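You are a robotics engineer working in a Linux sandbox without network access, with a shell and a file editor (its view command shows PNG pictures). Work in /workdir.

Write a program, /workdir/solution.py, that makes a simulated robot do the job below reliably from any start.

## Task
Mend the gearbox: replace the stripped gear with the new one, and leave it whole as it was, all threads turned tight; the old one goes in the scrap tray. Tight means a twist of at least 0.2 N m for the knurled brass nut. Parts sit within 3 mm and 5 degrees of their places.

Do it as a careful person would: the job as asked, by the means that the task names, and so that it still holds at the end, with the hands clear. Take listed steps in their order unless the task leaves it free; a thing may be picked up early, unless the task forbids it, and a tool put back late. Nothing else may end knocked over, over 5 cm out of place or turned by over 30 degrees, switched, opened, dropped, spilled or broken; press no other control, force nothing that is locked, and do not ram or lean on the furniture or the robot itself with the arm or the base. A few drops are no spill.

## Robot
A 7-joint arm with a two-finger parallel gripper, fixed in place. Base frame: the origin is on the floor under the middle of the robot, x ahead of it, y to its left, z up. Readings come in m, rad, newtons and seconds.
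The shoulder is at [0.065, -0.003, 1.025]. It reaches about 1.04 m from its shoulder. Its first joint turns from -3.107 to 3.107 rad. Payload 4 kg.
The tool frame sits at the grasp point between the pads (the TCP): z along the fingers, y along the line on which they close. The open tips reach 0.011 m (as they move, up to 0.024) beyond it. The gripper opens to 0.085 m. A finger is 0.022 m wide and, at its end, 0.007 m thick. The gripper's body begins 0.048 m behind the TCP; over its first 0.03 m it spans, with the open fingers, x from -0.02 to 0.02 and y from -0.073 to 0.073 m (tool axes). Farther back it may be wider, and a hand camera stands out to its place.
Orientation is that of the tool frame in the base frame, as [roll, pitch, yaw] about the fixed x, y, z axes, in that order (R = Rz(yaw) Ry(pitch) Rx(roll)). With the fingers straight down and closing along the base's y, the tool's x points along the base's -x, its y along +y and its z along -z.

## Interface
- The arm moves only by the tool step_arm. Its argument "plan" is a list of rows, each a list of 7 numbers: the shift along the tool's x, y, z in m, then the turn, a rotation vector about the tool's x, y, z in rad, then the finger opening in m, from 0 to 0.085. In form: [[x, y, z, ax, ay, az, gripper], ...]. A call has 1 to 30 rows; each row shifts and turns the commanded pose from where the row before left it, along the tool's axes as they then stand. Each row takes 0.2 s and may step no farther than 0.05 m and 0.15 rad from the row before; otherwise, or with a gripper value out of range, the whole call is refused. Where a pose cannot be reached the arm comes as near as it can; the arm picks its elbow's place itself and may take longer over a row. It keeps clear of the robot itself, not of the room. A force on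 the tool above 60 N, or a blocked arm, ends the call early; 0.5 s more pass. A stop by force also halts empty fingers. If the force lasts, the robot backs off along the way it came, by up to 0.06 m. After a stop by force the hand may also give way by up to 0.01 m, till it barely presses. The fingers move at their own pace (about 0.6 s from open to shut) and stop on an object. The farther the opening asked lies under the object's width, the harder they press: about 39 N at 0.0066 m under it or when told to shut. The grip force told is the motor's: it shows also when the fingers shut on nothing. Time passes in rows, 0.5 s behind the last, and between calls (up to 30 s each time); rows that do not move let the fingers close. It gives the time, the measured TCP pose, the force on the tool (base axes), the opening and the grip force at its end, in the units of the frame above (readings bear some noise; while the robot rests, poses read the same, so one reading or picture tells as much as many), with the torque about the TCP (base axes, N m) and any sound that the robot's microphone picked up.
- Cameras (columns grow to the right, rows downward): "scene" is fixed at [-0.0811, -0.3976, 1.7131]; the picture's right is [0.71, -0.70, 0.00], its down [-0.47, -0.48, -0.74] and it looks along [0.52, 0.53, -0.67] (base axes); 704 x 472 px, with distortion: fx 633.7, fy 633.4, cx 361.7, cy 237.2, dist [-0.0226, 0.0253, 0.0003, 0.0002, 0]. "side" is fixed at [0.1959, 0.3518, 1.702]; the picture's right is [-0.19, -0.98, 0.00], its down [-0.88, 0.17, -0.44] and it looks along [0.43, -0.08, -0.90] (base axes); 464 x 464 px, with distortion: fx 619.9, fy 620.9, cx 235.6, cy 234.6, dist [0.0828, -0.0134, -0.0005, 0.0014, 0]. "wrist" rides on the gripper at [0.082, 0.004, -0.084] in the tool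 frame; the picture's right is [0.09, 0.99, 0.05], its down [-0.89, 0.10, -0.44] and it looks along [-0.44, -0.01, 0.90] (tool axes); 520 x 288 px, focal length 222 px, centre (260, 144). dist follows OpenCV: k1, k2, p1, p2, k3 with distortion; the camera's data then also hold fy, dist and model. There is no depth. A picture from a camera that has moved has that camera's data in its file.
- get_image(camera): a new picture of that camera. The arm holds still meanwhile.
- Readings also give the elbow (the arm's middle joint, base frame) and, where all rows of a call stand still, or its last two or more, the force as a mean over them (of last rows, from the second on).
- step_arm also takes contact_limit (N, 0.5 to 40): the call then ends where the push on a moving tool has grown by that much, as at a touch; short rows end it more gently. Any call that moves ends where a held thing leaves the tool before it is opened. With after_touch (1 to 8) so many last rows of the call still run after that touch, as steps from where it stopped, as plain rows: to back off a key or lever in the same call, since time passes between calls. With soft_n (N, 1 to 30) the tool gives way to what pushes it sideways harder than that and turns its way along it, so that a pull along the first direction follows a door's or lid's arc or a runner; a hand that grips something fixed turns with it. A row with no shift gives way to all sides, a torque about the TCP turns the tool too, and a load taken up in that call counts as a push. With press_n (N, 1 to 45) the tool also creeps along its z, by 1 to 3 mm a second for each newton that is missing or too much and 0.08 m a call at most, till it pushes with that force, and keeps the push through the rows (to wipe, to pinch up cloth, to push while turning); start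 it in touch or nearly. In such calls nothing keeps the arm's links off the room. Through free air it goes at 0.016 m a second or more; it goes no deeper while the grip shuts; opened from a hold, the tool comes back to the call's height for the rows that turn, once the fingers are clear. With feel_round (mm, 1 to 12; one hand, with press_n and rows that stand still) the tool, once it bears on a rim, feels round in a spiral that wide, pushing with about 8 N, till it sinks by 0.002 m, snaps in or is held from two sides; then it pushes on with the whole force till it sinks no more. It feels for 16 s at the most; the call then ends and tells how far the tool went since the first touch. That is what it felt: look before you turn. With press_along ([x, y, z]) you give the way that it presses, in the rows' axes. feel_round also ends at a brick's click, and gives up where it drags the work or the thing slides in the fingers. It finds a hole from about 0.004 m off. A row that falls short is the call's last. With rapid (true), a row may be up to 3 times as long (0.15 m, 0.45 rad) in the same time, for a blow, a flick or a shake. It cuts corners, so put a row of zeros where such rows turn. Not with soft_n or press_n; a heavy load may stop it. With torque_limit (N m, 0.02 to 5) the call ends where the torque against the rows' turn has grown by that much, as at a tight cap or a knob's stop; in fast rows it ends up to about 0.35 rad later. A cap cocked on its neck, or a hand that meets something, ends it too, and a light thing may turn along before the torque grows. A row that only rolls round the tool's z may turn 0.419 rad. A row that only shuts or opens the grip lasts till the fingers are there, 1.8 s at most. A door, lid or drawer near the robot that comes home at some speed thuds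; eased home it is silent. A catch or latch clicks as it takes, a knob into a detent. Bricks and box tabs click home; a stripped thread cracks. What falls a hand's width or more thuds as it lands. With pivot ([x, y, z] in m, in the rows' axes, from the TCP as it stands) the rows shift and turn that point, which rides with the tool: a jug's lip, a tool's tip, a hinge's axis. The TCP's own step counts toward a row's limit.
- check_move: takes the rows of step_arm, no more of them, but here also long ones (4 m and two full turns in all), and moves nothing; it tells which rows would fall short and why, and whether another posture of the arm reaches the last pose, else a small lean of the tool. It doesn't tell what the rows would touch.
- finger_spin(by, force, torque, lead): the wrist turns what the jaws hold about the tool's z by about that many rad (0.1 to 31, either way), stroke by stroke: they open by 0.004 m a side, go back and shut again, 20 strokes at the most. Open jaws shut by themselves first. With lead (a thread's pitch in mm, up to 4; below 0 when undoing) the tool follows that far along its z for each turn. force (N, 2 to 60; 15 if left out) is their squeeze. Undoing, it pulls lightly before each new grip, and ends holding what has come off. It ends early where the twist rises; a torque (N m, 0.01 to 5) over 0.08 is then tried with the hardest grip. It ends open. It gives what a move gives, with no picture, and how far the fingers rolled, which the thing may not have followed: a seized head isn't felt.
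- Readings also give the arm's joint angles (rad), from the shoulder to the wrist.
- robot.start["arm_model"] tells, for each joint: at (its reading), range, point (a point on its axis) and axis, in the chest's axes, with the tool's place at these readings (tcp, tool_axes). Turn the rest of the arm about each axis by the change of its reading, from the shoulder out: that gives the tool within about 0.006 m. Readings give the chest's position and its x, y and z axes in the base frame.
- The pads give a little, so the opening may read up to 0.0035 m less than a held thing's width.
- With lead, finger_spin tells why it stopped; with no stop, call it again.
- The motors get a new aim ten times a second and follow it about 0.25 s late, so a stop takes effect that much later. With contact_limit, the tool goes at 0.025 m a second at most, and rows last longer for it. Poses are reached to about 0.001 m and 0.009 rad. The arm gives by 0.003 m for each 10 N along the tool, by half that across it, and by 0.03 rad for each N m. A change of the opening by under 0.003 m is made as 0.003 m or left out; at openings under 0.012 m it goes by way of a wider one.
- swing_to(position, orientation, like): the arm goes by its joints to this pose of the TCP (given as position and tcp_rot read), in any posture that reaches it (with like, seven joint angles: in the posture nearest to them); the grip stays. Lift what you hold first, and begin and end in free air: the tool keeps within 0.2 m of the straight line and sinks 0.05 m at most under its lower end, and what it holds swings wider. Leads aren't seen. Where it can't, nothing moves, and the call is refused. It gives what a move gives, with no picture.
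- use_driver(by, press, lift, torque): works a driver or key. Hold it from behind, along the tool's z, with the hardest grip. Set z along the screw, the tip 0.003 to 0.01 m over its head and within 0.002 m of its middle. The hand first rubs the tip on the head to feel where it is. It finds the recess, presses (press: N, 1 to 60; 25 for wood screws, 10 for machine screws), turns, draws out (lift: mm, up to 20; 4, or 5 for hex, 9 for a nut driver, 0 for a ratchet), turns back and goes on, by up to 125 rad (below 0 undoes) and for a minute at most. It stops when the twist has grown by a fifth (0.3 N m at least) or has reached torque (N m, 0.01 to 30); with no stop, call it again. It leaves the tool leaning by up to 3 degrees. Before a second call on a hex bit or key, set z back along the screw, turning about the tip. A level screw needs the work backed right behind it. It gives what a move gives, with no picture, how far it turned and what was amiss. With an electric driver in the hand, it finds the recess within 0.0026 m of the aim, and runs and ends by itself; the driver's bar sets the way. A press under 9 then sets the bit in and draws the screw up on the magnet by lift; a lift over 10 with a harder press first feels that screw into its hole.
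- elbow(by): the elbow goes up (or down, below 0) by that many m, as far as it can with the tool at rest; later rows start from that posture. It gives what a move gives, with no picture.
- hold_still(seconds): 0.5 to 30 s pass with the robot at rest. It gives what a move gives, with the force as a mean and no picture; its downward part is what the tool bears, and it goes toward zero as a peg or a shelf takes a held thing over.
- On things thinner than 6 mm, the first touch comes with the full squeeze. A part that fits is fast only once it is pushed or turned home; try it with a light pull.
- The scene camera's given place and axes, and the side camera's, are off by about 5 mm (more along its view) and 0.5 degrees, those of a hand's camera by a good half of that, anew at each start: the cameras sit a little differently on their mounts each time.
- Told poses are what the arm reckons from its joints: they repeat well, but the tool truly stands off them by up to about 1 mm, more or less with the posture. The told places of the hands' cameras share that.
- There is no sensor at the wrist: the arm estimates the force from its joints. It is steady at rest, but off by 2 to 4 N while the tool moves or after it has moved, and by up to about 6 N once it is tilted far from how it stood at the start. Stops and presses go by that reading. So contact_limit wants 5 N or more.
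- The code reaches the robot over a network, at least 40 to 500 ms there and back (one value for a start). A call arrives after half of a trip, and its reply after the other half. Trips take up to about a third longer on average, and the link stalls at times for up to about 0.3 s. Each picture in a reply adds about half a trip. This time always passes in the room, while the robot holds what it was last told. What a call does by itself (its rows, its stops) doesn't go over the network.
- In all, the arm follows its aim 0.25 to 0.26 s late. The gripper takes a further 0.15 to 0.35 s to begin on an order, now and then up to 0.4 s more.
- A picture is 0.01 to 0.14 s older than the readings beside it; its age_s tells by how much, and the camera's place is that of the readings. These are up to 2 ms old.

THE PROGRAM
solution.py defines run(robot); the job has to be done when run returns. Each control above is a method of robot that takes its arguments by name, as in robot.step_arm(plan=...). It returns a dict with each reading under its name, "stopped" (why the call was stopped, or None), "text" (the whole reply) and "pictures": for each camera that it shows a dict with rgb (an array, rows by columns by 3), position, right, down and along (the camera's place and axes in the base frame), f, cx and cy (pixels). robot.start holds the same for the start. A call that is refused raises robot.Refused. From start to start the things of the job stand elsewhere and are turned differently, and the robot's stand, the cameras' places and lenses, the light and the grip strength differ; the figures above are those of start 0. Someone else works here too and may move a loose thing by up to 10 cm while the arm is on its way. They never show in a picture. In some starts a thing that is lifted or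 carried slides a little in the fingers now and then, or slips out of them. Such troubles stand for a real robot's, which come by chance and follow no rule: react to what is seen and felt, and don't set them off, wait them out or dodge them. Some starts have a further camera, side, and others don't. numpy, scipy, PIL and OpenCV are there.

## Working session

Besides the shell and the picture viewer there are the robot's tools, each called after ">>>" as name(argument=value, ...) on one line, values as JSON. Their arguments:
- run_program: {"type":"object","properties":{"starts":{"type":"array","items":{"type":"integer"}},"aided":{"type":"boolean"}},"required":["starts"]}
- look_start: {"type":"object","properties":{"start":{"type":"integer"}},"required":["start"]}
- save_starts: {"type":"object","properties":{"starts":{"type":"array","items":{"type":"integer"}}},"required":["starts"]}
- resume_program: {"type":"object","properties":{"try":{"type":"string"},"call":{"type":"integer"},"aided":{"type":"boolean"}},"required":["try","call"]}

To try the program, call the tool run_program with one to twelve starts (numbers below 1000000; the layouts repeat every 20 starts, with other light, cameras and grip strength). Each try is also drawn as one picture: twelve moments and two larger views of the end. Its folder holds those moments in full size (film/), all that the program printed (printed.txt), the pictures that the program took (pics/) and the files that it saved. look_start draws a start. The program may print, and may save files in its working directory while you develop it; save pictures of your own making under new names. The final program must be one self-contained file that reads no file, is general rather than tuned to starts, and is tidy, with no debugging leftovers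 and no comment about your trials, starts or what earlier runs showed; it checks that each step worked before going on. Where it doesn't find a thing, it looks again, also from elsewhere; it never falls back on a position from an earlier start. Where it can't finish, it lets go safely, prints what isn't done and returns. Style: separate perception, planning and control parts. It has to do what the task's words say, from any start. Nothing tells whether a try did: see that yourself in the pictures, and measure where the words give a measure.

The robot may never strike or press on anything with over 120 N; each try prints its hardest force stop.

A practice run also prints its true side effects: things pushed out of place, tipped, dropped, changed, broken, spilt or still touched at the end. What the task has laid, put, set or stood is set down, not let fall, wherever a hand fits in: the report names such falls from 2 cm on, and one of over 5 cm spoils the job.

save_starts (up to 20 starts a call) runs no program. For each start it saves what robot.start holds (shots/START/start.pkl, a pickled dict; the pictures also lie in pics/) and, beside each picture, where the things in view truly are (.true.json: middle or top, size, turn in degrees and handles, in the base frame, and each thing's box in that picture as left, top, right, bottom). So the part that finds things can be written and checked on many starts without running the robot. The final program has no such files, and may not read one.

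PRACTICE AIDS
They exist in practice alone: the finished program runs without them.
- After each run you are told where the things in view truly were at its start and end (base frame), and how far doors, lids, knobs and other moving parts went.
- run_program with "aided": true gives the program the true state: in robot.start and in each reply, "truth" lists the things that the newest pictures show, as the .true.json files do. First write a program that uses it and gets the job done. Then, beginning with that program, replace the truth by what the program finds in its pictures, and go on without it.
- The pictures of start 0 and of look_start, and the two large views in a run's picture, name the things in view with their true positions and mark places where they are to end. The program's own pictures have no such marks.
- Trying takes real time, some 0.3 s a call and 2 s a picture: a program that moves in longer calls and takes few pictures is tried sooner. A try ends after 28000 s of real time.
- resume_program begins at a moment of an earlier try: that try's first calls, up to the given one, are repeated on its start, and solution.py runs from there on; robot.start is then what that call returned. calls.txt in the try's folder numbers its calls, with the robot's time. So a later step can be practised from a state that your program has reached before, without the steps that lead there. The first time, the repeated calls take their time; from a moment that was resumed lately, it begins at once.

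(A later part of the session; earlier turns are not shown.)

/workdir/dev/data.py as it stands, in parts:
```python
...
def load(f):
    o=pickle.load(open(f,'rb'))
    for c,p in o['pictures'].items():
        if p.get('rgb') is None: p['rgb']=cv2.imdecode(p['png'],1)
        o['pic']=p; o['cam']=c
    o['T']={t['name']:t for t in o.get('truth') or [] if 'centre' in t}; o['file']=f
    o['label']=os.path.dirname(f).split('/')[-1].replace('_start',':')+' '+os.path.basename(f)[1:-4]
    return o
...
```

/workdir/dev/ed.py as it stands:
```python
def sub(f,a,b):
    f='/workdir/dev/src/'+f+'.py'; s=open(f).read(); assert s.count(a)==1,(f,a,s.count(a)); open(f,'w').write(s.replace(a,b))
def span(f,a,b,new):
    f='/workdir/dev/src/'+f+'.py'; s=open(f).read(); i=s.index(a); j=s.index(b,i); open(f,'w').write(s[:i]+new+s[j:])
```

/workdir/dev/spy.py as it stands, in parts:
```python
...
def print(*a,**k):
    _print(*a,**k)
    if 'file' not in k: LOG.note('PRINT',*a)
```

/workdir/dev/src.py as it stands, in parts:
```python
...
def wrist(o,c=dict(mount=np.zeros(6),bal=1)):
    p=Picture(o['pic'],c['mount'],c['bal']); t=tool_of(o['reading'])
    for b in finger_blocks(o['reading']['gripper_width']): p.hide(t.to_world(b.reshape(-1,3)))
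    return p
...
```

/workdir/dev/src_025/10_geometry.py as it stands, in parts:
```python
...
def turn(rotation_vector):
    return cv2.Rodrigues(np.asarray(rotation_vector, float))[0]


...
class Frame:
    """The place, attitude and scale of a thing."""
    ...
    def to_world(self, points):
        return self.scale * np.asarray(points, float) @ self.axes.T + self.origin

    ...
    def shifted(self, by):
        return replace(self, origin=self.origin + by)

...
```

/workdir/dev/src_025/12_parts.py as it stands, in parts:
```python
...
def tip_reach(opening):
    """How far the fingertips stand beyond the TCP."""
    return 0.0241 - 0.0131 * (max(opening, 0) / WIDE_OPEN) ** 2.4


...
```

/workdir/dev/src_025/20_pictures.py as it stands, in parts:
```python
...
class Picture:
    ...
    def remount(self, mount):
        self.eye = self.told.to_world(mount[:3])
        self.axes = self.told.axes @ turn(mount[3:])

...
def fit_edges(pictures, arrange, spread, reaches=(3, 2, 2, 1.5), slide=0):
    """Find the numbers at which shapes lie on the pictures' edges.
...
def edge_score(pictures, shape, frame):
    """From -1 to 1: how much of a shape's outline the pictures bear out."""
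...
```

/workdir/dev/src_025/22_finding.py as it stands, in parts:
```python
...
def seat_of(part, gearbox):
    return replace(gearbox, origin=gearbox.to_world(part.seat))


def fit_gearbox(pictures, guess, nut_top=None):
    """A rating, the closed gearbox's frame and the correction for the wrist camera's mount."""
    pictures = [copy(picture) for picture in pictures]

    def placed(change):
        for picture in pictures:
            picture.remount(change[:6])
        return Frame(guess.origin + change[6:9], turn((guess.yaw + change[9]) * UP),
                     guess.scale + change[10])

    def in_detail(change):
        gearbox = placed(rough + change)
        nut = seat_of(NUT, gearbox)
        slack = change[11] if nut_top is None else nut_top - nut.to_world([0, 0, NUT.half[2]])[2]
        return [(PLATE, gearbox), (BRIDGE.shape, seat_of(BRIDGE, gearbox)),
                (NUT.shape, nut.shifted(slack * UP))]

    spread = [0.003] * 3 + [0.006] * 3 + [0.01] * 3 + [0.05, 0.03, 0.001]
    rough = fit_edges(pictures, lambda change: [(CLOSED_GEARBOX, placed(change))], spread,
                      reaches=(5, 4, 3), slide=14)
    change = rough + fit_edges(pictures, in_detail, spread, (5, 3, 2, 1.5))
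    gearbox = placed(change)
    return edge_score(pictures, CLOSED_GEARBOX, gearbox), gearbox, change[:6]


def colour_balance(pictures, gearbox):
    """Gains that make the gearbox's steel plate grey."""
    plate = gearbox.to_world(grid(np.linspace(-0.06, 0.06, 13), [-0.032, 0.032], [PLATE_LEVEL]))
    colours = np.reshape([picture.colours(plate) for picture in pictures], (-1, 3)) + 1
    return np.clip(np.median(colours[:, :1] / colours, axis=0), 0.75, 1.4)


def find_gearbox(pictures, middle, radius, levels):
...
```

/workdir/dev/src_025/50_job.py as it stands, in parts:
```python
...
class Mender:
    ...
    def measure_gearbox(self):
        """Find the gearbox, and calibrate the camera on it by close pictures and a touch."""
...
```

```bash
cd /workdir/dev && cp -r src src_028 && python3 - <<'E'
from ed import *
s=open('src/22_finding.py').read()
a=s.index('def fit_gearbox'); b=s.index('def colour_balance')
s=s[:a]+'''def fit_gearbox(pictures, guess, nut_top=None):
    """A rating, the closed gearbox's frame and the correction for the wrist camera's mount.

    The pictures stay the same if camera and gearbox rise together; the nut's felt top settles that.
    """
    pictures = [copy(picture) for picture in pictures]

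    def placed(change):
        for picture in pictures:
            picture.remount(change[:6])
        return Frame(guess.origin + change[6:9], turn((guess.yaw + change[9]) * UP),
                     guess.scale + change[10])

    def in_detail(change):
        gearbox = placed(change)
        return [(PLATE, gearbox), (BRIDGE.shape, seat_of(BRIDGE, gearbox)),
                (NUT.shape, seat_of(NUT, gearbox).shifted(change[11] * UP))]

    spread = [0.003] * 3 + [0.006] * 3 + [0.01] * 3 + [0.05, 0.03, 0.002]
    rough = fit_edges(pictures, lambda change: [(CLOSED_GEARBOX, placed(change))], spread,
                      reaches=(5, 4, 3), slide=14)
    exact = rough + fit_edges(pictures, lambda change: in_detail(rough + change), spread, (5, 3, 2, 1.5))
    if nut_top is not None:
        _, nut = in_detail(exact)[-1]
        rise = (nut_top - nut.to_world(NUT.half[2] * UP)[2]) * UP
        exact[:3] += rise @ pictures[0].told.axes
        exact[6:9] += rise
    gearbox = placed(exact)
    return edge_score(pictures, CLOSED_GEARBOX, gearbox), gearbox, exact[:6]


'''+s[b:]
open('src/22_finding.py','w').write(s)
E
cat > t_cal2.py <<'E'
import sys; sys.path.insert(0,'/workdir/dev')
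from src import *
import re
np.set_printoptions(precision=1)
E=[]
for run in sorted(sum((glob.glob('/workdir/runs/'+a) for a in sys.argv[1:]),[])):
    f=sorted(glob.glob(run+'/state*.pkl'))
    if not f: continue
    s=pickle.load(open(f[0],'rb')); st=pickle.load(open(run+'/start.pkl','rb'))
    T={t['name']:t for t in st['truth'] if 'centre' in t}
    b=T['bearing bridge']; n=T['knurled brass nut']; true=np.array([*n['centre'][:2],b['centre'][2]+b['size'][2]/2])
    L=open(run+'/log.txt').read()
    r=[float(v) for v in re.findall(r'find_gearbox  \[(\S+) (\S+) (\S+) y(\S+)',L)[-1]]
    top=eval(re.search(r"measure_gearbox \{'contact_limit': 6\} (\[.*?\])",L).group(1))[2]-tip_reach(0)
    P=[wrist(load(p)) for p in sorted(glob.glob(run+'/p*measure_gearbox.pkl'))]
    sc,g,m=fit_gearbox(P,Frame(np.array(r[:3])/1e3,turn(np.radians(r[3])*UP),s['box']['scale']),top)
    E.append([(s['box']['origin']-true)*1e3,(g.origin-true)*1e3])
    print(run[-12:],'old',E[-1][0],'new',E[-1][1],'score %.2f slack %.1f rise %.1f'%(sc,(top-g.origin[2]-0.0144*g.scale)*1e3,g.origin[2]*1e3-r[2]),m*1e3)
E=np.array(E); np.set_printoptions(precision=2); print(E.mean(0),E.std(0),abs(E).max(0))
E
python3 t_cal2.py '02[02346]*' '027*' '030*' | tail -75 | cut -c1-150
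```

```text
/020_start22 old [-0.3  0.1 -0.9] new [-0.3  0.1 -0.9] score 0.77 slack 0.4 rise 0.5 [ 0.3 -1.5 -1.5 -1.8  2.6  0.7]
/020_start49 old [-0.2 -0.1 -0.6] new [-0.2 -0.1 -0.6] score 0.79 slack 1.3 rise -2.8 [ 2.1 -0.   2.4  0.1  1.9  1.3]
/020_start60 old [ 0.7  0.3 -0.2] new [ 0.7  0.3 -0.2] score 0.77 slack 1.9 rise -3.7 [-2.5  1.8  5.1 -1.7 -0.9  3.9]
/020_start61 old [ 0.2 -1.7 -0.7] new [ 0.2 -1.7 -0.7] score 0.75 slack 0.5 rise -1.8 [-2.2 -1.6 -0.  -0.3 -1.   8.2]
/020_start62 old [ 0.2 -1.6 -0.9] new [ 0.2 -1.6 -0.9] score 0.75 slack 0.5 rise 5.4 [-0.4  0.7 -5.9 -2.  -1.8 -0.3]
/020_start63 old [-0.4 -0.3 -1.1] new [-0.4 -0.3 -1.1] score 0.74 slack 1.4 rise -1.8 [-3.  -0.2  1.9  0.8  2.5 -0.5]
/020_start64 old [0.1 0.3 0.1] new [0.1 0.3 0.1] score 0.77 slack 0.6 rise 4.0 [ 1.5  0.5 -4.4  0.  -0.   1.2]
/020_start65 old [-0.3 -0.7  0.8] new [-0.3 -0.7  0.8] score 0.79 slack 0.3 rise -3.5 [-2.6  0.2  4.  -2.8 -5.8  4.2]
/020_start66 old [0.5 1.4 0.6] new [0.5 1.4 0.6] score 0.78 slack 1.1 rise 1.5 [ -1.3   3.3   1.   -1.7   2.  -11. ]
/020_start67 old [-0.9  0.5 -1. ] new [-0.9  0.5 -1. ] score 0.67 slack 0.6 rise -1.0 [ 0.7 -0.1  1.2  9.9  3.2  0.8]
/020_start68 old [-0.6  0.1 -0. ] new [-0.6  0.1 -0.1] score 0.77 slack 0.3 rise -2.4 [-0.2  0.5  3.   2.4 -0.5  3.4]
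/020_start69 old [ 0.2  0.2 -0.5] new [ 0.2  0.2 -0.5] score 0.73 slack 1.3 rise -2.2 [ 1.2 -2.6  0.2 -1.1  4.7 -1.8]
/022_start61 old [ 0.3 -1.6 -0.4] new [ 0.3 -1.6 -0.4] score 0.74 slack 0.2 rise -0.9 [-2.5 -1.8 -0.6 -2.1  0.7  3.4]
/022_start64 old [-0.1  0.3  0.1] new [-0.1  0.3  0.1] score 0.76 slack 0.7 rise 4.5 [ 1.4  0.7 -5.   0.9 -0.6  4.5]
/022_start80 old [ 0.5  0.1 -0.3] new [ 0.5  0.1 -0.2] score 0.70 slack 2.0 rise -2.3 [-1.1 -1.8  1.4 -2.   3.2 -1.7]
/022_start82 old [-0.5 -1.3 -1.3] new [-0.5 -1.3 -1.3] score 0.75 slack 0.4 rise 5.4 [-1.6 -0.8 -7.  -7.7  3.8  0. ]
/022_start83 old [ 0.1  0.8 -0.5] new [ 0.1  0.8 -0.5] score 0.74 slack 1.5 rise 3.1 [-1.6 -2.  -4.5  2.7 -1.3 -2.2]
/022_start84 old [-0.2  0.1  0. ] new [-0.2  0.1  0.1] score 0.76 slack 0.5 rise 3.4 [ 2.8 -1.3 -4.2 -2.8 -3.1  2. ]
/022_start85 old [-0.8  1.  -0.2] new [-0.8  1.  -0.2] score 0.78 slack 0.5 rise -3.2 [ 0.1 -1.3  2.1  2.8  3.6  2.8]
/022_start86 old [-0.2 -1.1 -0.4] new [-0.2 -1.1 -0.4] score 0.75 slack 0.6 rise 2.3 [-0.1 -1.2 -3.4 -2.9  0.5  3.5]
/022_start87 old [ 0.4  0.5 -0.4] new [ 0.4  0.5 -0.3] score 0.72 slack 0.2 rise 4.4 [-1.3  1.5 -4.4 -1.6  2.7  2.1]
/022_start88 old [ 0.1  0.4 -0.2] new [ 0.1  0.4 -0.2] score 0.76 slack 0.3 rise 3.7 [ 2.3  1.7 -3.   3.1 -2.2  6.7]
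/022_start89 old [-0.1  0.1 -0.3] new [-0.1  0.1 -0.3] score 0.74 slack 1.3 rise -5.9 [-0.8 -0.3  4.8 -4.3 -4.2 -0.4]
023_start100 old [ 0.8  0.5 -0.4] new [ 0.8  0.5 -0.3] score 0.78 slack 2.0 rise -4.4 [-0.3  0.9  6.   1.5 -3.8 -0.5]
023_start104 old [-0.2 -0.   0.2] new [-0.2 -0.   0.2] score 0.79 slack 0.8 rise -1.2 [-1.8  1.3  1.1  2.6 -0.5  6.2]
023_start109 old [-0.1 -0.9 -0.6] new [-0.1 -0.9 -0.5] score 0.73 slack 1.3 rise 2.9 [-1.3 -1.  -3.3  1.2 -5.1  3.6]
/023_start22 old [-0.2  0.1 -0.6] new [-0.2  0.1 -0.6] score 0.76 slack 0.4 rise 0.9 [ 0.6 -1.3 -1.5 -2.2  1.3  4.2]
/023_start65 old [-0.2 -0.8  0.6] new [-0.2 -0.8  0.6] score 0.79 slack 0.4 rise -4.2 [-2.7  0.3  4.6 -2.4 -5.3  1.7]
/023_start81 old [ 0.4 -0.7  0. ] new [ 0.4 -0.7  0.1] score 0.73 slack 0.3 rise 4.0 [-2.3  0.1 -4.7 -1.8 -3.4 -0.2]
/023_start82 old [-0.5 -1.3 -1.5] new [-0.5 -1.3 -1.5] score 0.78 slack 0.5 rise 5.7 [-1.5 -0.8 -7.  -6.7  3.3  2.7]
/023_start83 old [ 0.1  0.8 -0.6] new [ 0.1  0.8 -0.6] score 0.74 slack 1.5 rise 2.9 [-1.7 -2.1 -4.3  2.3  0.1 -5.9]
/023_start85 old [-1.   1.  -0.4] new [-1.   1.  -0.4] score 0.78 slack 0.6 rise -4.2 [ 0.2 -1.5  2.6  3.   1.9  6.3]
/023_start86 old [-0.3 -1.  -0.6] new [-0.3 -1.  -0.5] score 0.75 slack 0.6 rise 2.8 [-0.3 -1.2 -3.7 -1.5  1.4  2.2]
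/023_start87 old [ 0.6  0.5 -0.2] new [ 0.6  0.5 -0.2] score 0.72 slack 0.3 rise 4.4 [-1.1  1.4 -4.3 -2.   3.   0.5]
/023_start88 old [ 0.1  0.4 -0.4] new [ 0.1  0.4 -0.4] score 0.77 slack 0.5 rise 3.2 [ 2.   2.1 -2.3  4.9 -0.4  4.6]
024_start120 old [0.7 0.7 0.2] new [0.7 0.7 0.2] score 0.77 slack 1.8 rise -1.4 [ 2.1  1.2  2.2 -6.7  1.7  3.2]
024_start121 old [ 0.2 -0.  -0.3] new [ 0.2 -0.  -0.3] score 0.80 slack 0.6 rise 5.1 [ 1.9  1.1 -5.4  3.6 -1.6  9.2]
024_start122 old [-0.1  0.4 -0.8] new [-0.1  0.4 -0.8] score 0.75 slack 0.3 rise -1.4 [ 4.8 -1.2  1.1 -3.5  1.3  1.9]
024_start123 old [ 0.4 -0.6 -1. ] new [ 0.4 -0.6 -1. ] score 0.74 slack 1.7 rise -5.1 [ 0.8  2.2  5.8  1.6 -4.   1.4]
024_start124 old [-0.5  0.2  0.1] new [-0.5  0.2  0.1] score 0.74 slack 0.7 rise -2.4 [ 1.6  2.2  5.  -3.9  0.4  1.3]
024_start125 old [-0.6  0.4 -0.4] new [-0.6  0.4 -0.4] score 0.76 slack 0.1 rise 4.2 [-2.   1.4 -4.1  0.7  0.9  4.2]
024_start126 old [-0.1 -0.9 -0.8] new [-0.1 -0.9 -0.8] score 0.74 slack 0.6 rise -3.3 [ 1.7 -0.1  4.2  1.2 -1.1 -5.1]
024_start127 old [ 0.1  0.1 -0.7] new [ 0.1  0.1 -0.7] score 0.77 slack 0.3 rise 2.1 [ 0.   0.5 -2.1  5.1 -0.7  4.7]
024_start128 old [0.  0.1 0.2] new [0.  0.1 0.2] score 0.72 slack 0.2 rise 3.9 [ 0.9  1.1 -3.8 -1.   2.8 -1.1]
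024_start129 old [-0.3  0.4 -0.1] new [-0.3  0.4 -0.1] score 0.78 slack 1.2 rise 3.1 [ 1.7 -1.6 -4.5 -2.  -0.5  2.3]
024_start143 old [ 0.9 -0.   0.2] new [ 0.9 -0.   0.2] score 0.75 slack 1.4 rise -4.9 [-1.8 -1.7  4.3 -1.6  4.8  5.7]
024_start146 old [-0.  -0.7 -1. ] new [-0.  -0.7 -1. ] score 0.80 slack 0.9 rise 0.3 [ 2.7 -2.2 -2.2 -3.2  1.8  0.2]
/026_start10 old [-0.8  0.8 -0.8] new [-0.8  0.8 -0.8] score 0.75 slack 1.9 rise -1.0 [ 1.   0.6  0.7 -3.   1.9 -3.9]
/026_start16 old [-0.1  0.3 -0.7] new [-0.1  0.3 -0.7] score 0.78 slack 0.3 rise -0.2 [ 1.4 -0.9 -1.2  2.8  2.7  7.4]
/026_start17 old [ 0.3  0.4 -1. ] new [ 0.3  0.4 -1. ] score 0.75 slack 0.7 rise 4.6 [-0.   3.5 -3.3 -2.3  1.4  2.2]
/027_start30 old [ 0.4 -0.7  0.3] new [ 0.4 -0.7  0.3] score 0.75 slack 1.9 rise 0.7 [-2.4 -0.8 -0.7 -4.2 -0.3 -1.8]
/027_start31 old [ 0.3 -0.1 -0.4] new [ 0.3 -0.1 -0.4] score 0.69 slack 0.8 rise -0.3 [-1.7 -0.1 -0.2 -0.3  0.5  1.5]
/027_start32 old [-0.7 -0.4 -0.3] new [-0.7 -0.4 -0.3] score 0.76 slack 0.3 rise -2.0 [ 2.7  3.   4.7 -1.4 -0.5  3.9]
/027_start33 old [-0.9 -0.2 -0.9] new [-1.  -0.3 -0.9] score 0.77 slack 0.2 rise 4.7 [ 2.2  5.  -1.8  3.2  0.5  4. ]
/027_start34 old [ 0.2 -0.2 -0.5] new [ 0.2 -0.2 -0.4] score 0.75 slack 2.3 rise 1.5 [ 1.4  0.8 -3.2  3.  -3.9 -1.7]
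/027_start35 old [-0.2  1.1  0.1] new [-0.2  1.1  0.1] score 0.75 slack 1.4 rise 2.5 [ 0.3  0.9 -2.   2.4 -1.6 -1.8]
/027_start36 old [ 0.3  1.1 -0.9] new [ 0.3  1.1 -0.9] score 0.79 slack 0.6 rise -4.8 [ 0.  -3.9  3.1  4.4 -0.3 -2.8]
/027_start37 old [-0.4  0.5 -0.9] new [-0.4  0.5 -0.9] score 0.73 slack 0.7 rise 3.3 [ 1.3  0.1 -3.4 -2.4 -2.9 -1.3]
/027_start38 old [-0.3 -0.5 -0.2] new [-0.3 -0.5 -0.2] score 0.79 slack 0.5 rise 0.0 [ 2.4  1.1  1.5  0.6 -1.9  3.1]
/027_start39 old [ 0.5 -0.3 -1.3] new [ 0.5 -0.3 -1.3] score 0.78 slack 0.1 rise 2.3 [ 2.8  1.7 -1.6  1.   3.7  8.6]
/027_start56 old [0.1 0.4 0. ] new [0.1 0.4 0. ] score 0.76 slack 0.4 rise -0.1 [ 1.7 -0.9 -0.2  4.1 -0.8  4.2]
/027_start57 old [ 0.3  0.9 -0.4] new [ 0.3  0.9 -0.4] score 0.77 slack 0.6 rise -3.2 [-1.   0.8  4.7  0.   0.7 -5.8]
030_start201 old [ 0.5  0.3 -0.2] new [ 0.4  0.3 -0.2] score 0.79 slack 0.4 rise -7.3 [-1.2 -0.4  7.6 -2.7  6.9  0.9]
030_start205 old [-0.8 -0.1 -8.9] new [-0.7 -0.1 -0.1] score 0.74 slack -0.1 rise 8.6 [ 0.5  1.4 -9.2  1.8 -1.3 -1.5]
030_start214 old [-0.  -1.4 -1.5] new [-0.  -1.4 -1.5] score 0.76 slack 2.0 rise -3.7 [ 1.7  3.1  5.6 10.9  3.1  4.6]
[[-0.03 -0.03 -0.55]
 [-0.03 -0.03 -0.4 ]] [[0.44 0.72 1.15]
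 [0.44 0.72 0.49]] [[0.97 1.72 8.89]
 [0.96 1.73 1.5 ]]
```

```bash
cd /workdir && wc -l dev/src/*.py && cat dev/src/40_control.py
```

```text
  198 dev/src/10_geometry.py
  105 dev/src/12_parts.py
  152 dev/src/20_pictures.py
  308 dev/src/22_finding.py
  182 dev/src/24_bench.py
  337 dev/src/30_planning.py
  174 dev/src/40_control.py
  390 dev/src/50_job.py
 1846 total
# ======================================================================================
# Control: moving the arm and the fingers
# ======================================================================================

HOVER = 0.025
TOUCH = 6  # N
TIGHTENING_TWIST = 0.35  # N m, well over the 0.2 that is asked for, as the reading is coarse
THREAD_PITCH = 1.0  # mm


class Mishap(Exception):
    """Something went wrong that another attempt may put right."""


class Unfinished(Exception):
    """A step can't be brought to its end."""


class Arm:
    """Keeps the commanded pose, the measured one and what the fingers hold."""

    def __init__(self, robot, linkage):
        self.robot, self.linkage = robot, linkage
        self.opening = WIDE_OPEN
        self.grasp = None
        self._read(robot.start)
        self.aim = self.pose

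    def _read(self, reply):
        self.pose, self.width = pose_in(reply), reply["gripper_width"]
        self.joints = np.array(reply["joint angles"])
        self.stop = reply["stopped"] or ("out of reach" if "out of reach" in reply["text"] else "")

    def _call(self, control, **arguments):
        try:
            self._read(control(**arguments))
        except self.robot.Refused as refusal:
            raise Mishap(f"a move was refused: {refusal}") from refusal
        self.aim = self.pose

    @property
    def yaw(self):
        return self.linkage.yaw_and_lean(self.aim)[0]

    @property
    def holding(self):
        return (self.grasp is not None and "left the tool" not in self.stop
                and -0.006 < self.width - self.grasp.width < 0.004)

    def _check_grasp(self):
        if self.grasp is not None and not self.holding:
            raise Mishap(f"the {self.grasp.part.name} is not between the pads")

    def _rows(self, way):
        """Rows along some poses, rounded as the robot takes them, and the pose where they end."""
        rows, pose = [], self.aim
        for waypoint in way:
            step = waypoint.within(pose)
            shift, rotation = step.origin.round(4), turn_between(np.eye(3), step.axes).round(3)
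            rows.append([*shift.tolist(), *rotation.tolist(), round(float(self.opening), 4)])
            pose = pose.carrying(Frame(shift, turn(rotation)))
        return rows, pose

    def move(self, goal, step=0.035, **options):
        """Go straight to a pose. Returns False if a touch ended the move before that."""
        way = self.aim.way_to(goal, step, angle=0.14)
        line = unit(goal.origin - self.aim.origin)
        for first in range(0, len(way), 30):
            rows, end = self._rows(way[first:first + 30])
            self._call(self.robot.step_arm, plan=rows, **options)
            if not self.stop:
                self.aim = end
                if "press_n" not in options and np.linalg.norm(self.pose.origin - end.origin) > 0.008:
                    self.stop = "the hand is held back"
            elif "row's line" in self.stop:
                self.aim = goal.shifted(line * (line @ (self.pose.origin - goal.origin)))
            self._check_grasp()
            if self.stop and "contact_limit" not in options:
                raise Mishap(f"a move was cut short: {self.stop}")
            if self.stop:
                return False
        return True

    def feel_to(self, goal, force=TOUCH):
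        return self.move(goal, step=0.003, contact_limit=force)

    def swing(self, goal):
        """Go to a pose by the joints, into the posture with the elbow up; failing that, by rows."""
        posture = self.linkage.posture(goal)
        try:
            if posture is None:
                raise Mishap("no such posture reaches the pose")
            self._call(self.robot.swing_to, position=goal.origin.tolist(), like=posture.tolist(),
                       orientation=Rotation.from_matrix(goal.axes).as_euler("xyz").tolist())
        except Mishap:
            self.move(goal)
            return
        self._check_grasp()
        if self.stop:
            raise Mishap(f"a swing was cut short: {self.stop}")
        self.aim = goal

    def cross(self, goal):
        """Go straight to a pose through free air, in stages that each end with the elbow up."""
        for stage in map(self.linkage.pulled_in, self.linkage.between(self.aim, goal, 1.0, roll=0.9)):
            self.move(stage)
            self.swing(stage)

    def set_fingers(self, opening):
        self.opening = opening
        self.move(self.aim)

    def close_on(self, grasp):
        self.grasp = grasp
        self.set_fingers(grasp.tight)

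    def let_go(self):
        """Open the fingers and draw them back; a hand that leans sideways first makes room for that."""
        grasp, self.grasp = self.grasp, None
        dip = abs(self.aim.axes[2, 1]) * (grasp.loose - grasp.width) / 2
        if dip > 0.001:
            self.move(self.aim.shifted(dip * UP))
        self.set_fingers(grasp.loose)
        self.move(self.aim.shifted(-HOVER * self.aim.axes[:, 2]), step=0.008)

    def feel_round(self):
        """Press the held part down and search sideways until it sinks."""
        self._call(self.robot.step_arm, plan=self._rows([self.aim] * 10)[0], press_n=8, feel_round=3)
        self._check_grasp()

    def press_and_turn(self, angle, force):
        self.move(self.aim.spun(angle), press_n=force)
        self.aim = replace(self.aim, origin=at_height(self.aim.origin, self.pose.origin[2]))

    def start_thread(self):
        """Turn the held nut under a light push. Returns whether it then resists a light pull."""
        self.press_and_turn(-1.3, force=5)
        start = self.aim
        self.move(start.shifted(0.007 * UP), step=0.001, contact_limit=15)
        caught = self.pose.origin[2] < start.origin[2] + 0.0012
        self.move(start.shifted(0.001 * UP), step=0.002)
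        return caught

    def _spin(self, **arguments):
        """Spin a nut until something ends that. Returns what it was."""
        for _ in range(6):
            self._call(self.robot.finger_spin, **arguments)
            if self.stop:
                break
        return self.stop

    def _unwind(self, lift):
        """After a spin, lift the hand, roll it back from the end of its range and raise the elbow."""
        self.feel_to(self.aim.shifted(lift * UP), force=25)
        self.move(self.pose.spun(np.clip(self.joints[6], -0.7, 0.7) - self.joints[6]))
        self._call(self.robot.elbow, by=0.2)

    def unscrew(self, grasp):
        """Spin a nut off its thread, and keep hold of it."""
        came_off = "come off" in self._spin(by=-31.0, force=40, lead=-THREAD_PITCH)
        self.opening = grasp.tight if came_off else grasp.loose
        self._unwind(lift=0.01)
        if not came_off:
            raise Mishap("the nut did not come off in the fingers")
        self.close_on(grasp)

    def tighten(self):
        """Spin the held nut down, and let go of it. Returns whether the full twist was reached."""
        self.opening, self.grasp = self.grasp.loose, None
        ending = self._spin(by=31.0, force=20, lead=THREAD_PITCH, torque=TIGHTENING_TWIST)
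        self._unwind(lift=HOVER)
        return "rose to the torque" in ending
```

```bash
cd /workdir && cat dev/src/50_job.py
```

```text
# ======================================================================================
# The job
# ======================================================================================

ATTEMPTS = 12
# Where the gearbox is pictured from to calibrate the camera: along, across, above, and the turn.
CALIBRATION_VIEWS = ((0.03, -0.04, 0.11, 0), (0, 0.025, 0.06, 0.85), (0, -0.025, 0.06, -1.7),
                     (0, 0, 0.06, 0))
# The points of the bench that are pictured for its map: along, across, and the camera's turn.
SURVEY_VIEWS = ((0.1, 0.04, 0), (0.28, 0.04, 0), (0.28, -0.12, 0), (0.06, -0.15, 0), (-0.08, -0.1, 0),
                (-0.17, -0.08, -1.57), (-0.14, 0.08, -1.57), (0.02, 0.1, -1.57), (0.2, 0.12, -1.57))
# Where a thing shows in close pictures, as slopes from the camera's axis: right and down.
CLOSE_VIEWS = ((-0.15, -0.3), (0.4, -0.05), (-0.2, 0.1))


class Mender:
    """Looks, plans and moves in turn, and checks what came of each step."""

    def __init__(self, robot):
        self.camera = WristCamera(robot)
        self.linkage = Linkage(robot.start, self.camera.on_tool)
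        self.arm = Arm(robot, self.linkage)
        self.planner = Planner(self.linkage, self.camera.on_tool)
        self.overview_height = self.linkage.shoulder[2] + 0.04
        self.bench = None
        self.tumbled = set()  # parts that may lie any way up
        self.missed_at = []  # a part that is found again at such a point is just hard to make out
        self.nut_tight = False

    # ---- looking ----

    def picture(self):
        return self.camera.picture(self.arm.width)

    def search_for_gearbox(self):
        """Picture one stretch of the bench after another, from three places, until the gearbox shows."""
        shoulder = self.linkage.shoulder
        levels = shoulder[2] + np.arange(-0.4, -0.1, 0.012)
        for radius, middle in ((0.58, 0.27), (0.5, 0.32), (0.62, 0.2), (0.58, -0.27), (0.58, -0.8)):
            pictures = []
            for azimuth in middle + np.array([-0.17, 0, 0.17]):
                station = at_height(shoulder + radius * heading(azimuth), self.overview_height)
                self.arm.swing(Frame(station, attitude(azimuth - np.pi)))
                pictures.append(self.picture())
            gearbox = find_gearbox(pictures, shoulder + radius * heading(middle), 0.4, levels)
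            if gearbox is not None:
                return gearbox
        raise Unfinished("the gearbox is nowhere to be seen")

    def measure_gearbox(self):
        """Find the gearbox, and calibrate the camera on it by close pictures and a touch."""
        arm, rough = self.arm, self.search_for_gearbox()
        self.linkage.gearbox = rough
        yaw = self.planner.work_yaw(rough)
        over = Frame(rough.origin, turn(yaw * UP))
        stations = [self.linkage.pulled_in(Frame(over.to_world(offset), attitude(yaw + roll)))
                    for *offset, roll in CALIBRATION_VIEWS]
        arm.cross(self.linkage.pulled_in(stations[0].raised_to(self.overview_height)))
        pictures = []
        for station in stations:
            arm.cross(station)
            pictures.append(self.picture())
        rough = find_gearbox(pictures, rough.origin, 0.12,
                             rough.origin[2] + np.arange(-0.03, 0.03, 0.005)) or rough

        above = Frame(rough.origin + 0.055 * UP, attitude(yaw))
        arm.opening = 0.0
        arm.move(above, step=0.002)
        if arm.move(above.shifted(-0.03 * UP), step=0.002, contact_limit=TOUCH):
            raise Unfinished("there is no nut where the pictures show it")
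        nut_top = arm.pose.origin[2] - tip_reach(0)
        arm.move(above)

        score, gearbox, self.camera.mount = fit_gearbox(pictures, rough, nut_top)
        if score < FOUND:
            raise Unfinished("the gearbox can't be made out from close by")
        self.camera.balance = colour_balance(pictures, gearbox)
        self.bench, self.linkage.gearbox = Bench(gearbox), gearbox

    def survey(self, spread=1.0):
        """Pictures of the bench round the gearbox, from high above."""
        yaw = self.planner.work_yaw(self.bench.gearbox)
        ground = Frame(at_height(self.bench.gearbox.origin, self.bench.table), turn(yaw * UP), spread)
        self.rise(self.overview_height)
        self.arm.opening = WIDE_OPEN
        pictures = []
        for along, across, roll in SURVEY_VIEWS:
            point = ground.to_world([along, across, 0])
            self.arm.cross(self.planner.viewpoint(point, self.overview_height, yaw + roll))
            pictures.append(self.picture())
        return pictures

    def look_at(self, part, point, distance, count):
        """Pictures, from different sides, of a point where a part may be, as near as the room allows."""
        room, yaw = Room(self.bench), self.planner.view_yaw(self.bench, part, point)
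        pictures = []
        for right, down in CLOSE_VIEWS[:count]:
            pose = self.planner.viewpoint(point, point[2] + distance, yaw, right, down)
            while pose.origin[2] < min(self.planner.clear_height(room, [pose], WIDE_OPEN),
                                       self.overview_height):
                pose = self.planner.viewpoint(point, pose.origin[2] + 0.015, yaw, right, down)
            self.travel(pose, WIDE_OPEN)
            pictures.append(self.picture())
        return pictures

    def take_stock(self):
        """Map the bench, and make sure that the new gear and the tray are there."""
        bench, pictures = self.bench, self.survey()
        for part in (TRAY, NEW_GEAR):
            place = locate(part, pictures, bench.gearbox.origin, 0.45, bench)
            if place is not None:
                bench.places[part] = place
        for picture in pictures:
            bench.note(picture)
        for part in (TRAY, NEW_GEAR):
            if part not in bench.places:
                self.find(part)

    def leads(self, part):
        """Where a part may be: at its last place, or else where ever wider looks suggest."""
        bench = self.bench
        if part in bench.places:
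            yield bench.places[part].origin
            for distance in (0.19, 0.13):
                middle = bench.places[part].origin
                pictures = self.look_at(part, middle, distance, 3)
                yield from worth_a_look(part, pictures, middle, 0.2, bench)
        for spread in (0.85, 1.5):
            yield from worth_a_look(part, self.survey(spread), bench.gearbox.origin, 0.45, bench)

    def find(self, part):
        """See from close by where a part is now."""
        bench, fallen = self.bench, part in self.tumbled
        for lead in self.leads(part):
            for _ in range(3):
                pictures = self.look_at(part, lead, 0.12 if part is TRAY else 0.08, 3 if fallen else 2)
                place = on_stud(part, pictures, bench.gearbox) if bench.may_be_on_stud(part) else None
                place = place or locate(part, pictures, lead, 0.13, bench, fallen)
                if place is None:
                    break
                bench.update(part, place, pictures)
                if apart(place.origin, lead) < 0.04:
                    return
                lead = place.origin
            fallen = True
        raise Unfinished(f"the {part.name} is nowhere to be seen")

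    def track(self, part):
        """Take a last look at a part under the hand, to see that it is still there, and just where."""
        known = self.bench.places[part]
        place = tracked(part, self.picture(), known)
        if place is None and all(apart(known.origin, point) > 0.004 for point in self.missed_at):
            self.missed_at.append(known.origin)
            raise Mishap(f"the {part.name} seems to have been moved")
        self.bench.places[part] = place or known

    def shift_of_load(self):
        """How far along the pads the held part lies from where it should, or None if it is not seen."""
        picture, grasp = self.picture(), self.arm.grasp
        tool = self.camera.tool_in(picture)
        return shift_in_hand(grasp.part, picture, tool, tool.carrying(grasp.place))

    # ---- moving things ----

    def rise(self, height):
        if height > self.arm.aim.origin[2] + 0.001:
            self.arm.move(self.linkage.pulled_in(self.arm.aim.raised_to(height)), step=0.025)

    def travel(self, goal, opening=None):
        """Go up, across and down to a pose; empty fingers take the given opening on the way."""
        arm = self.arm
        room = Room(self.bench, arm.grasp and arm.grasp.part)
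        width = opening or arm.width
        way = map(self.linkage.pulled_in, self.linkage.between(arm.aim, goal, step=0.015, roll=0.15))
        height = min(max(self.planner.clear_height(room, [arm.aim], arm.width, arm.grasp),
                         self.planner.clear_height(room, way, width, arm.grasp)), self.overview_height)
        self.rise(height)
        if opening not in (None, arm.opening):
            arm.set_fingers(opening)
        arm.cross(self.linkage.pulled_in(goal.raised_to(height)))
        if height > goal.origin[2]:
            clear = min(self.planner.clear_height(room, [goal], arm.width, arm.grasp), height)
            arm.move(self.linkage.pulled_in(goal.raised_to(clear)), step=0.02)
            if clear > goal.origin[2] and not arm.feel_to(goal):
                raise Mishap("the hand met something on its way down")

    def take(self, part):
        """Grip a part and lift it free."""
        arm, bench = self.arm, self.bench
        pose, grasp = self.planner.grasp(bench, Room(bench, part), part)
        if pose is None:
            raise Mishap(f"the hand can't get at the {part.name}")
        self.travel(pose.shifted(HOVER * UP), grasp.loose)
        mounted = bench.is_on_stud(part)
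        if not mounted:
            self.track(part)
            pose = grasp.pose_for(bench.places[part])
        self.planner.doubted.append(pose)
        arm.feel_to(pose)
        if arm.pose.origin[2] > pose.origin[2] + 0.003:
            raise Mishap(f"the fingers can't get down round the {part.name}")

        # Closing pads centre the part between them.
        offset = arm.pose.to_local(bench.places[part].origin) * [1, 0, 1]
        grasp = replace(grasp, place=replace(grasp.place, origin=offset))
        if part is NUT and mounted and bench.rise_over_seat(NUT) < THREAD_TOP + 0.002:
            self.nut_tight = False
            arm.unscrew(grasp)
        else:
            arm.close_on(grasp)
            arm.grasp = replace(grasp, place=grasp.place.shifted([self.shift_of_load() or 0, 0, 0]))
        self.planner.doubted.pop()
        self.lift_free()

    def lift_free(self):
        """Draw the held part up off the stud or the bench; let go of it if it is stuck."""
        arm, bench, part = self.arm, self.bench, self.arm.grasp.part
        bench.places[part] = arm.pose.carrying(arm.grasp.place)
        depth = bench.entry_height(part) - bench.rise_over_seat(part) if bench.is_on_stud(part) else 0
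        if not arm.feel_to(arm.aim.shifted((max(depth, 0) + 0.008) * UP), force=25):
            self.release()
            raise Mishap(f"the {part.name} is stuck")

    def release(self):
        """Let go of the held part, and note where that was."""
        arm, part = self.arm, self.arm.grasp.part
        place = self.bench.places[part] = arm.pose.carrying(arm.grasp.place)
        if place.tilt > 0.2:
            self.tumbled.add(part)
        else:
            self.tumbled.discard(part)
        arm.let_go()

    def lower_to(self, pose):
        """Lower the held part until it bears. Returns whether that was about where it should."""
        self.arm.move(pose.shifted(-0.008 * UP), step=0.002, contact_limit=TOUCH)
        return self.arm.pose.origin[2] < pose.origin[2] + 0.008

    def park(self):
        """Lay the held part on the mat, as upright as the grasp allows."""
        arm, bench, grasp = self.arm, self.bench, self.arm.grasp
        for _ in range(3):
            pose = self.planner.parking(bench, Room(bench, grasp.part), grasp, arm.yaw)
            if pose is None:
                break
            self.travel(pose.shifted(0.016 * UP))
            if self.lower_to(pose):
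                self.release()
                return
            bench.note_obstacle(grasp.part, arm.pose.carrying(grasp.place))
        raise Unfinished(f"there is no room to lay down the {grasp.part.name}")

    def scrap(self):
        """Lay the held gear in the tray."""
        arm, bench = self.arm, self.bench
        pose = self.planner.scrapping(bench, Room(bench, OLD_GEAR), arm.grasp, arm.yaw)
        if pose is None:
            raise Mishap("the hand can't get at the tray")
        self.travel(pose.shifted(0.03 * UP))
        self.track(TRAY)
        if not self.lower_to(pose):
            raise Mishap("the gear met something above the tray's floor")
        self.release()

    def thread_on(self, rest=0.0):
        """Lower the held part over the stud, to a height above its seat."""
        arm, bench, part = self.arm, self.bench, self.arm.grasp.part
        if not arm.grasp.square:
            raise Mishap(f"the {part.name} has to be gripped anew, squarely")
        pose = self.planner.seating(bench, Room(bench, part), arm.grasp)
        if pose is None:
            raise Mishap(f"the {part.name} can't be fitted as it is held")
        self.travel(pose.shifted((bench.entry_height(part) + 0.012) * UP))
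        shift = self.shift_of_load()
        if shift is None or abs(shift) > 0.0012:
            raise Mishap(f"the {part.name} has slid in the fingers")
        bottom = pose.origin[2] + rest
        for twist in (0.05, -0.1, 0.17, -0.24, None):
            arm.feel_to(replace(arm.aim, origin=at_height(arm.aim.origin, bottom - 0.005)), force=8)
            short = arm.pose.origin[2] - bottom
            if short < 0.0035:
                return
            if twist and part is NEW_GEAR and short < 0.012:  # its teeth stand on the others'
                arm.press_and_turn(twist, force=10)
            elif twist:
                arm.feel_round()
        raise Mishap(f"the {part.name} doesn't go down over the stud")

    def fit(self):
        self.thread_on()
        self.release()

    def screw_on(self):
        arm, bench = self.arm, self.bench
        self.thread_on(rest=THREAD_TOP)
        if not (arm.start_thread() or arm.start_thread()):
            raise Mishap("the nut's thread doesn't catch")
        bench.places[NUT] = seat_of(NUT, bench.gearbox)
        self.nut_tight = arm.tighten()

    def free_hand(self):
        """After a mishap: lay down what is still held. Returns whether it was dropped instead."""
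        arm = self.arm
        for _ in range(3):
            if arm.holding:
                with suppress(Mishap):
                    self.lift_free()
                    self.park()
        if arm.holding:
            raise Unfinished(f"the {arm.grasp.part.name} can't be laid down")
        if arm.grasp is None:
            return False
        part, held = arm.grasp.part, arm.pose.carrying(arm.grasp.place)
        self.release()
        ground = Room(self.bench, part).known[0][self.bench.cells(held.origin)]
        self.bench.places[part] = lying_on(part, held, ground)
        self.tumbled.add(part)
        return True

    def bring(self, part, deliver, arrived, look_first=True):
        """Take a part and deliver it, until it is seen to have arrived."""
        dropped = False
        for attempt in range(ATTEMPTS):
            try:
                if part is OLD_GEAR:
                    self.find(TRAY)
                if attempt or look_first:
                    self.find(part)
                    if arrived(part) and (self.bench.is_parked(part) or not dropped):
                        return
                dropped = False
                self.take(part)
                deliver()
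            except Mishap as mishap:
                print(f"Trying again: {mishap}.")
                dropped = self.free_hand()
        raise Unfinished(f"the {part.name} didn't get there in {ATTEMPTS} attempts")

    def withdraw(self):
        """Set down whatever is still held, and take the hand clear."""
        arm = self.arm
        with suppress(Mishap, Unfinished):
            self.free_hand()
        with suppress(Mishap):
            if arm.holding:
                arm.feel_to(replace(arm.aim, origin=at_height(arm.aim.origin, self.bench.table)))
                self.release()
        arm.grasp = None
        with suppress(Mishap):
            self.rise(self.overview_height)

    # ---- the steps ----

    def open_up(self):
        for part in (NUT, BRIDGE):
            self.bring(part, self.park, self.bench.is_parked, look_first=False)

    def scrap_old_gear(self):
        self.bring(OLD_GEAR, self.scrap, self.bench.is_in_tray,
                   look_first=not self.bench.is_seated(OLD_GEAR))

    def fit_new_gear(self):
        self.bring(NEW_GEAR, self.fit, self.bench.is_seated)

    def fit_bridge(self):
        self.bring(BRIDGE, self.fit, self.bench.is_seated)

    def fit_nut(self):
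        self.bring(NUT, self.screw_on, lambda nut: self.nut_tight and self.bench.is_seated(nut))


def run(robot):
    mender = Mender(robot)
    steps = [("find the gearbox", mender.measure_gearbox),
             ("find the new gear and the tray", mender.take_stock),
             ("take off the nut and the bridge", mender.open_up),
             ("put the stripped gear in the tray", mender.scrap_old_gear),
             ("fit the new gear", mender.fit_new_gear),
             ("put the bridge back", mender.fit_bridge),
             ("screw the nut tight", mender.fit_nut),
             ("see that the stripped gear is still in the tray", mender.scrap_old_gear)]
    try:
        while steps:
            steps[0][1]()
            steps.pop(0)
        print("Done: the gearbox is mended and the stripped gear lies in the tray.")
    except (Mishap, Unfinished) as trouble:
        print(f"Stopped, as {trouble}. Not done: {'; '.join(name for name, _ in steps)}.")
    finally:
        mender.withdraw()
```

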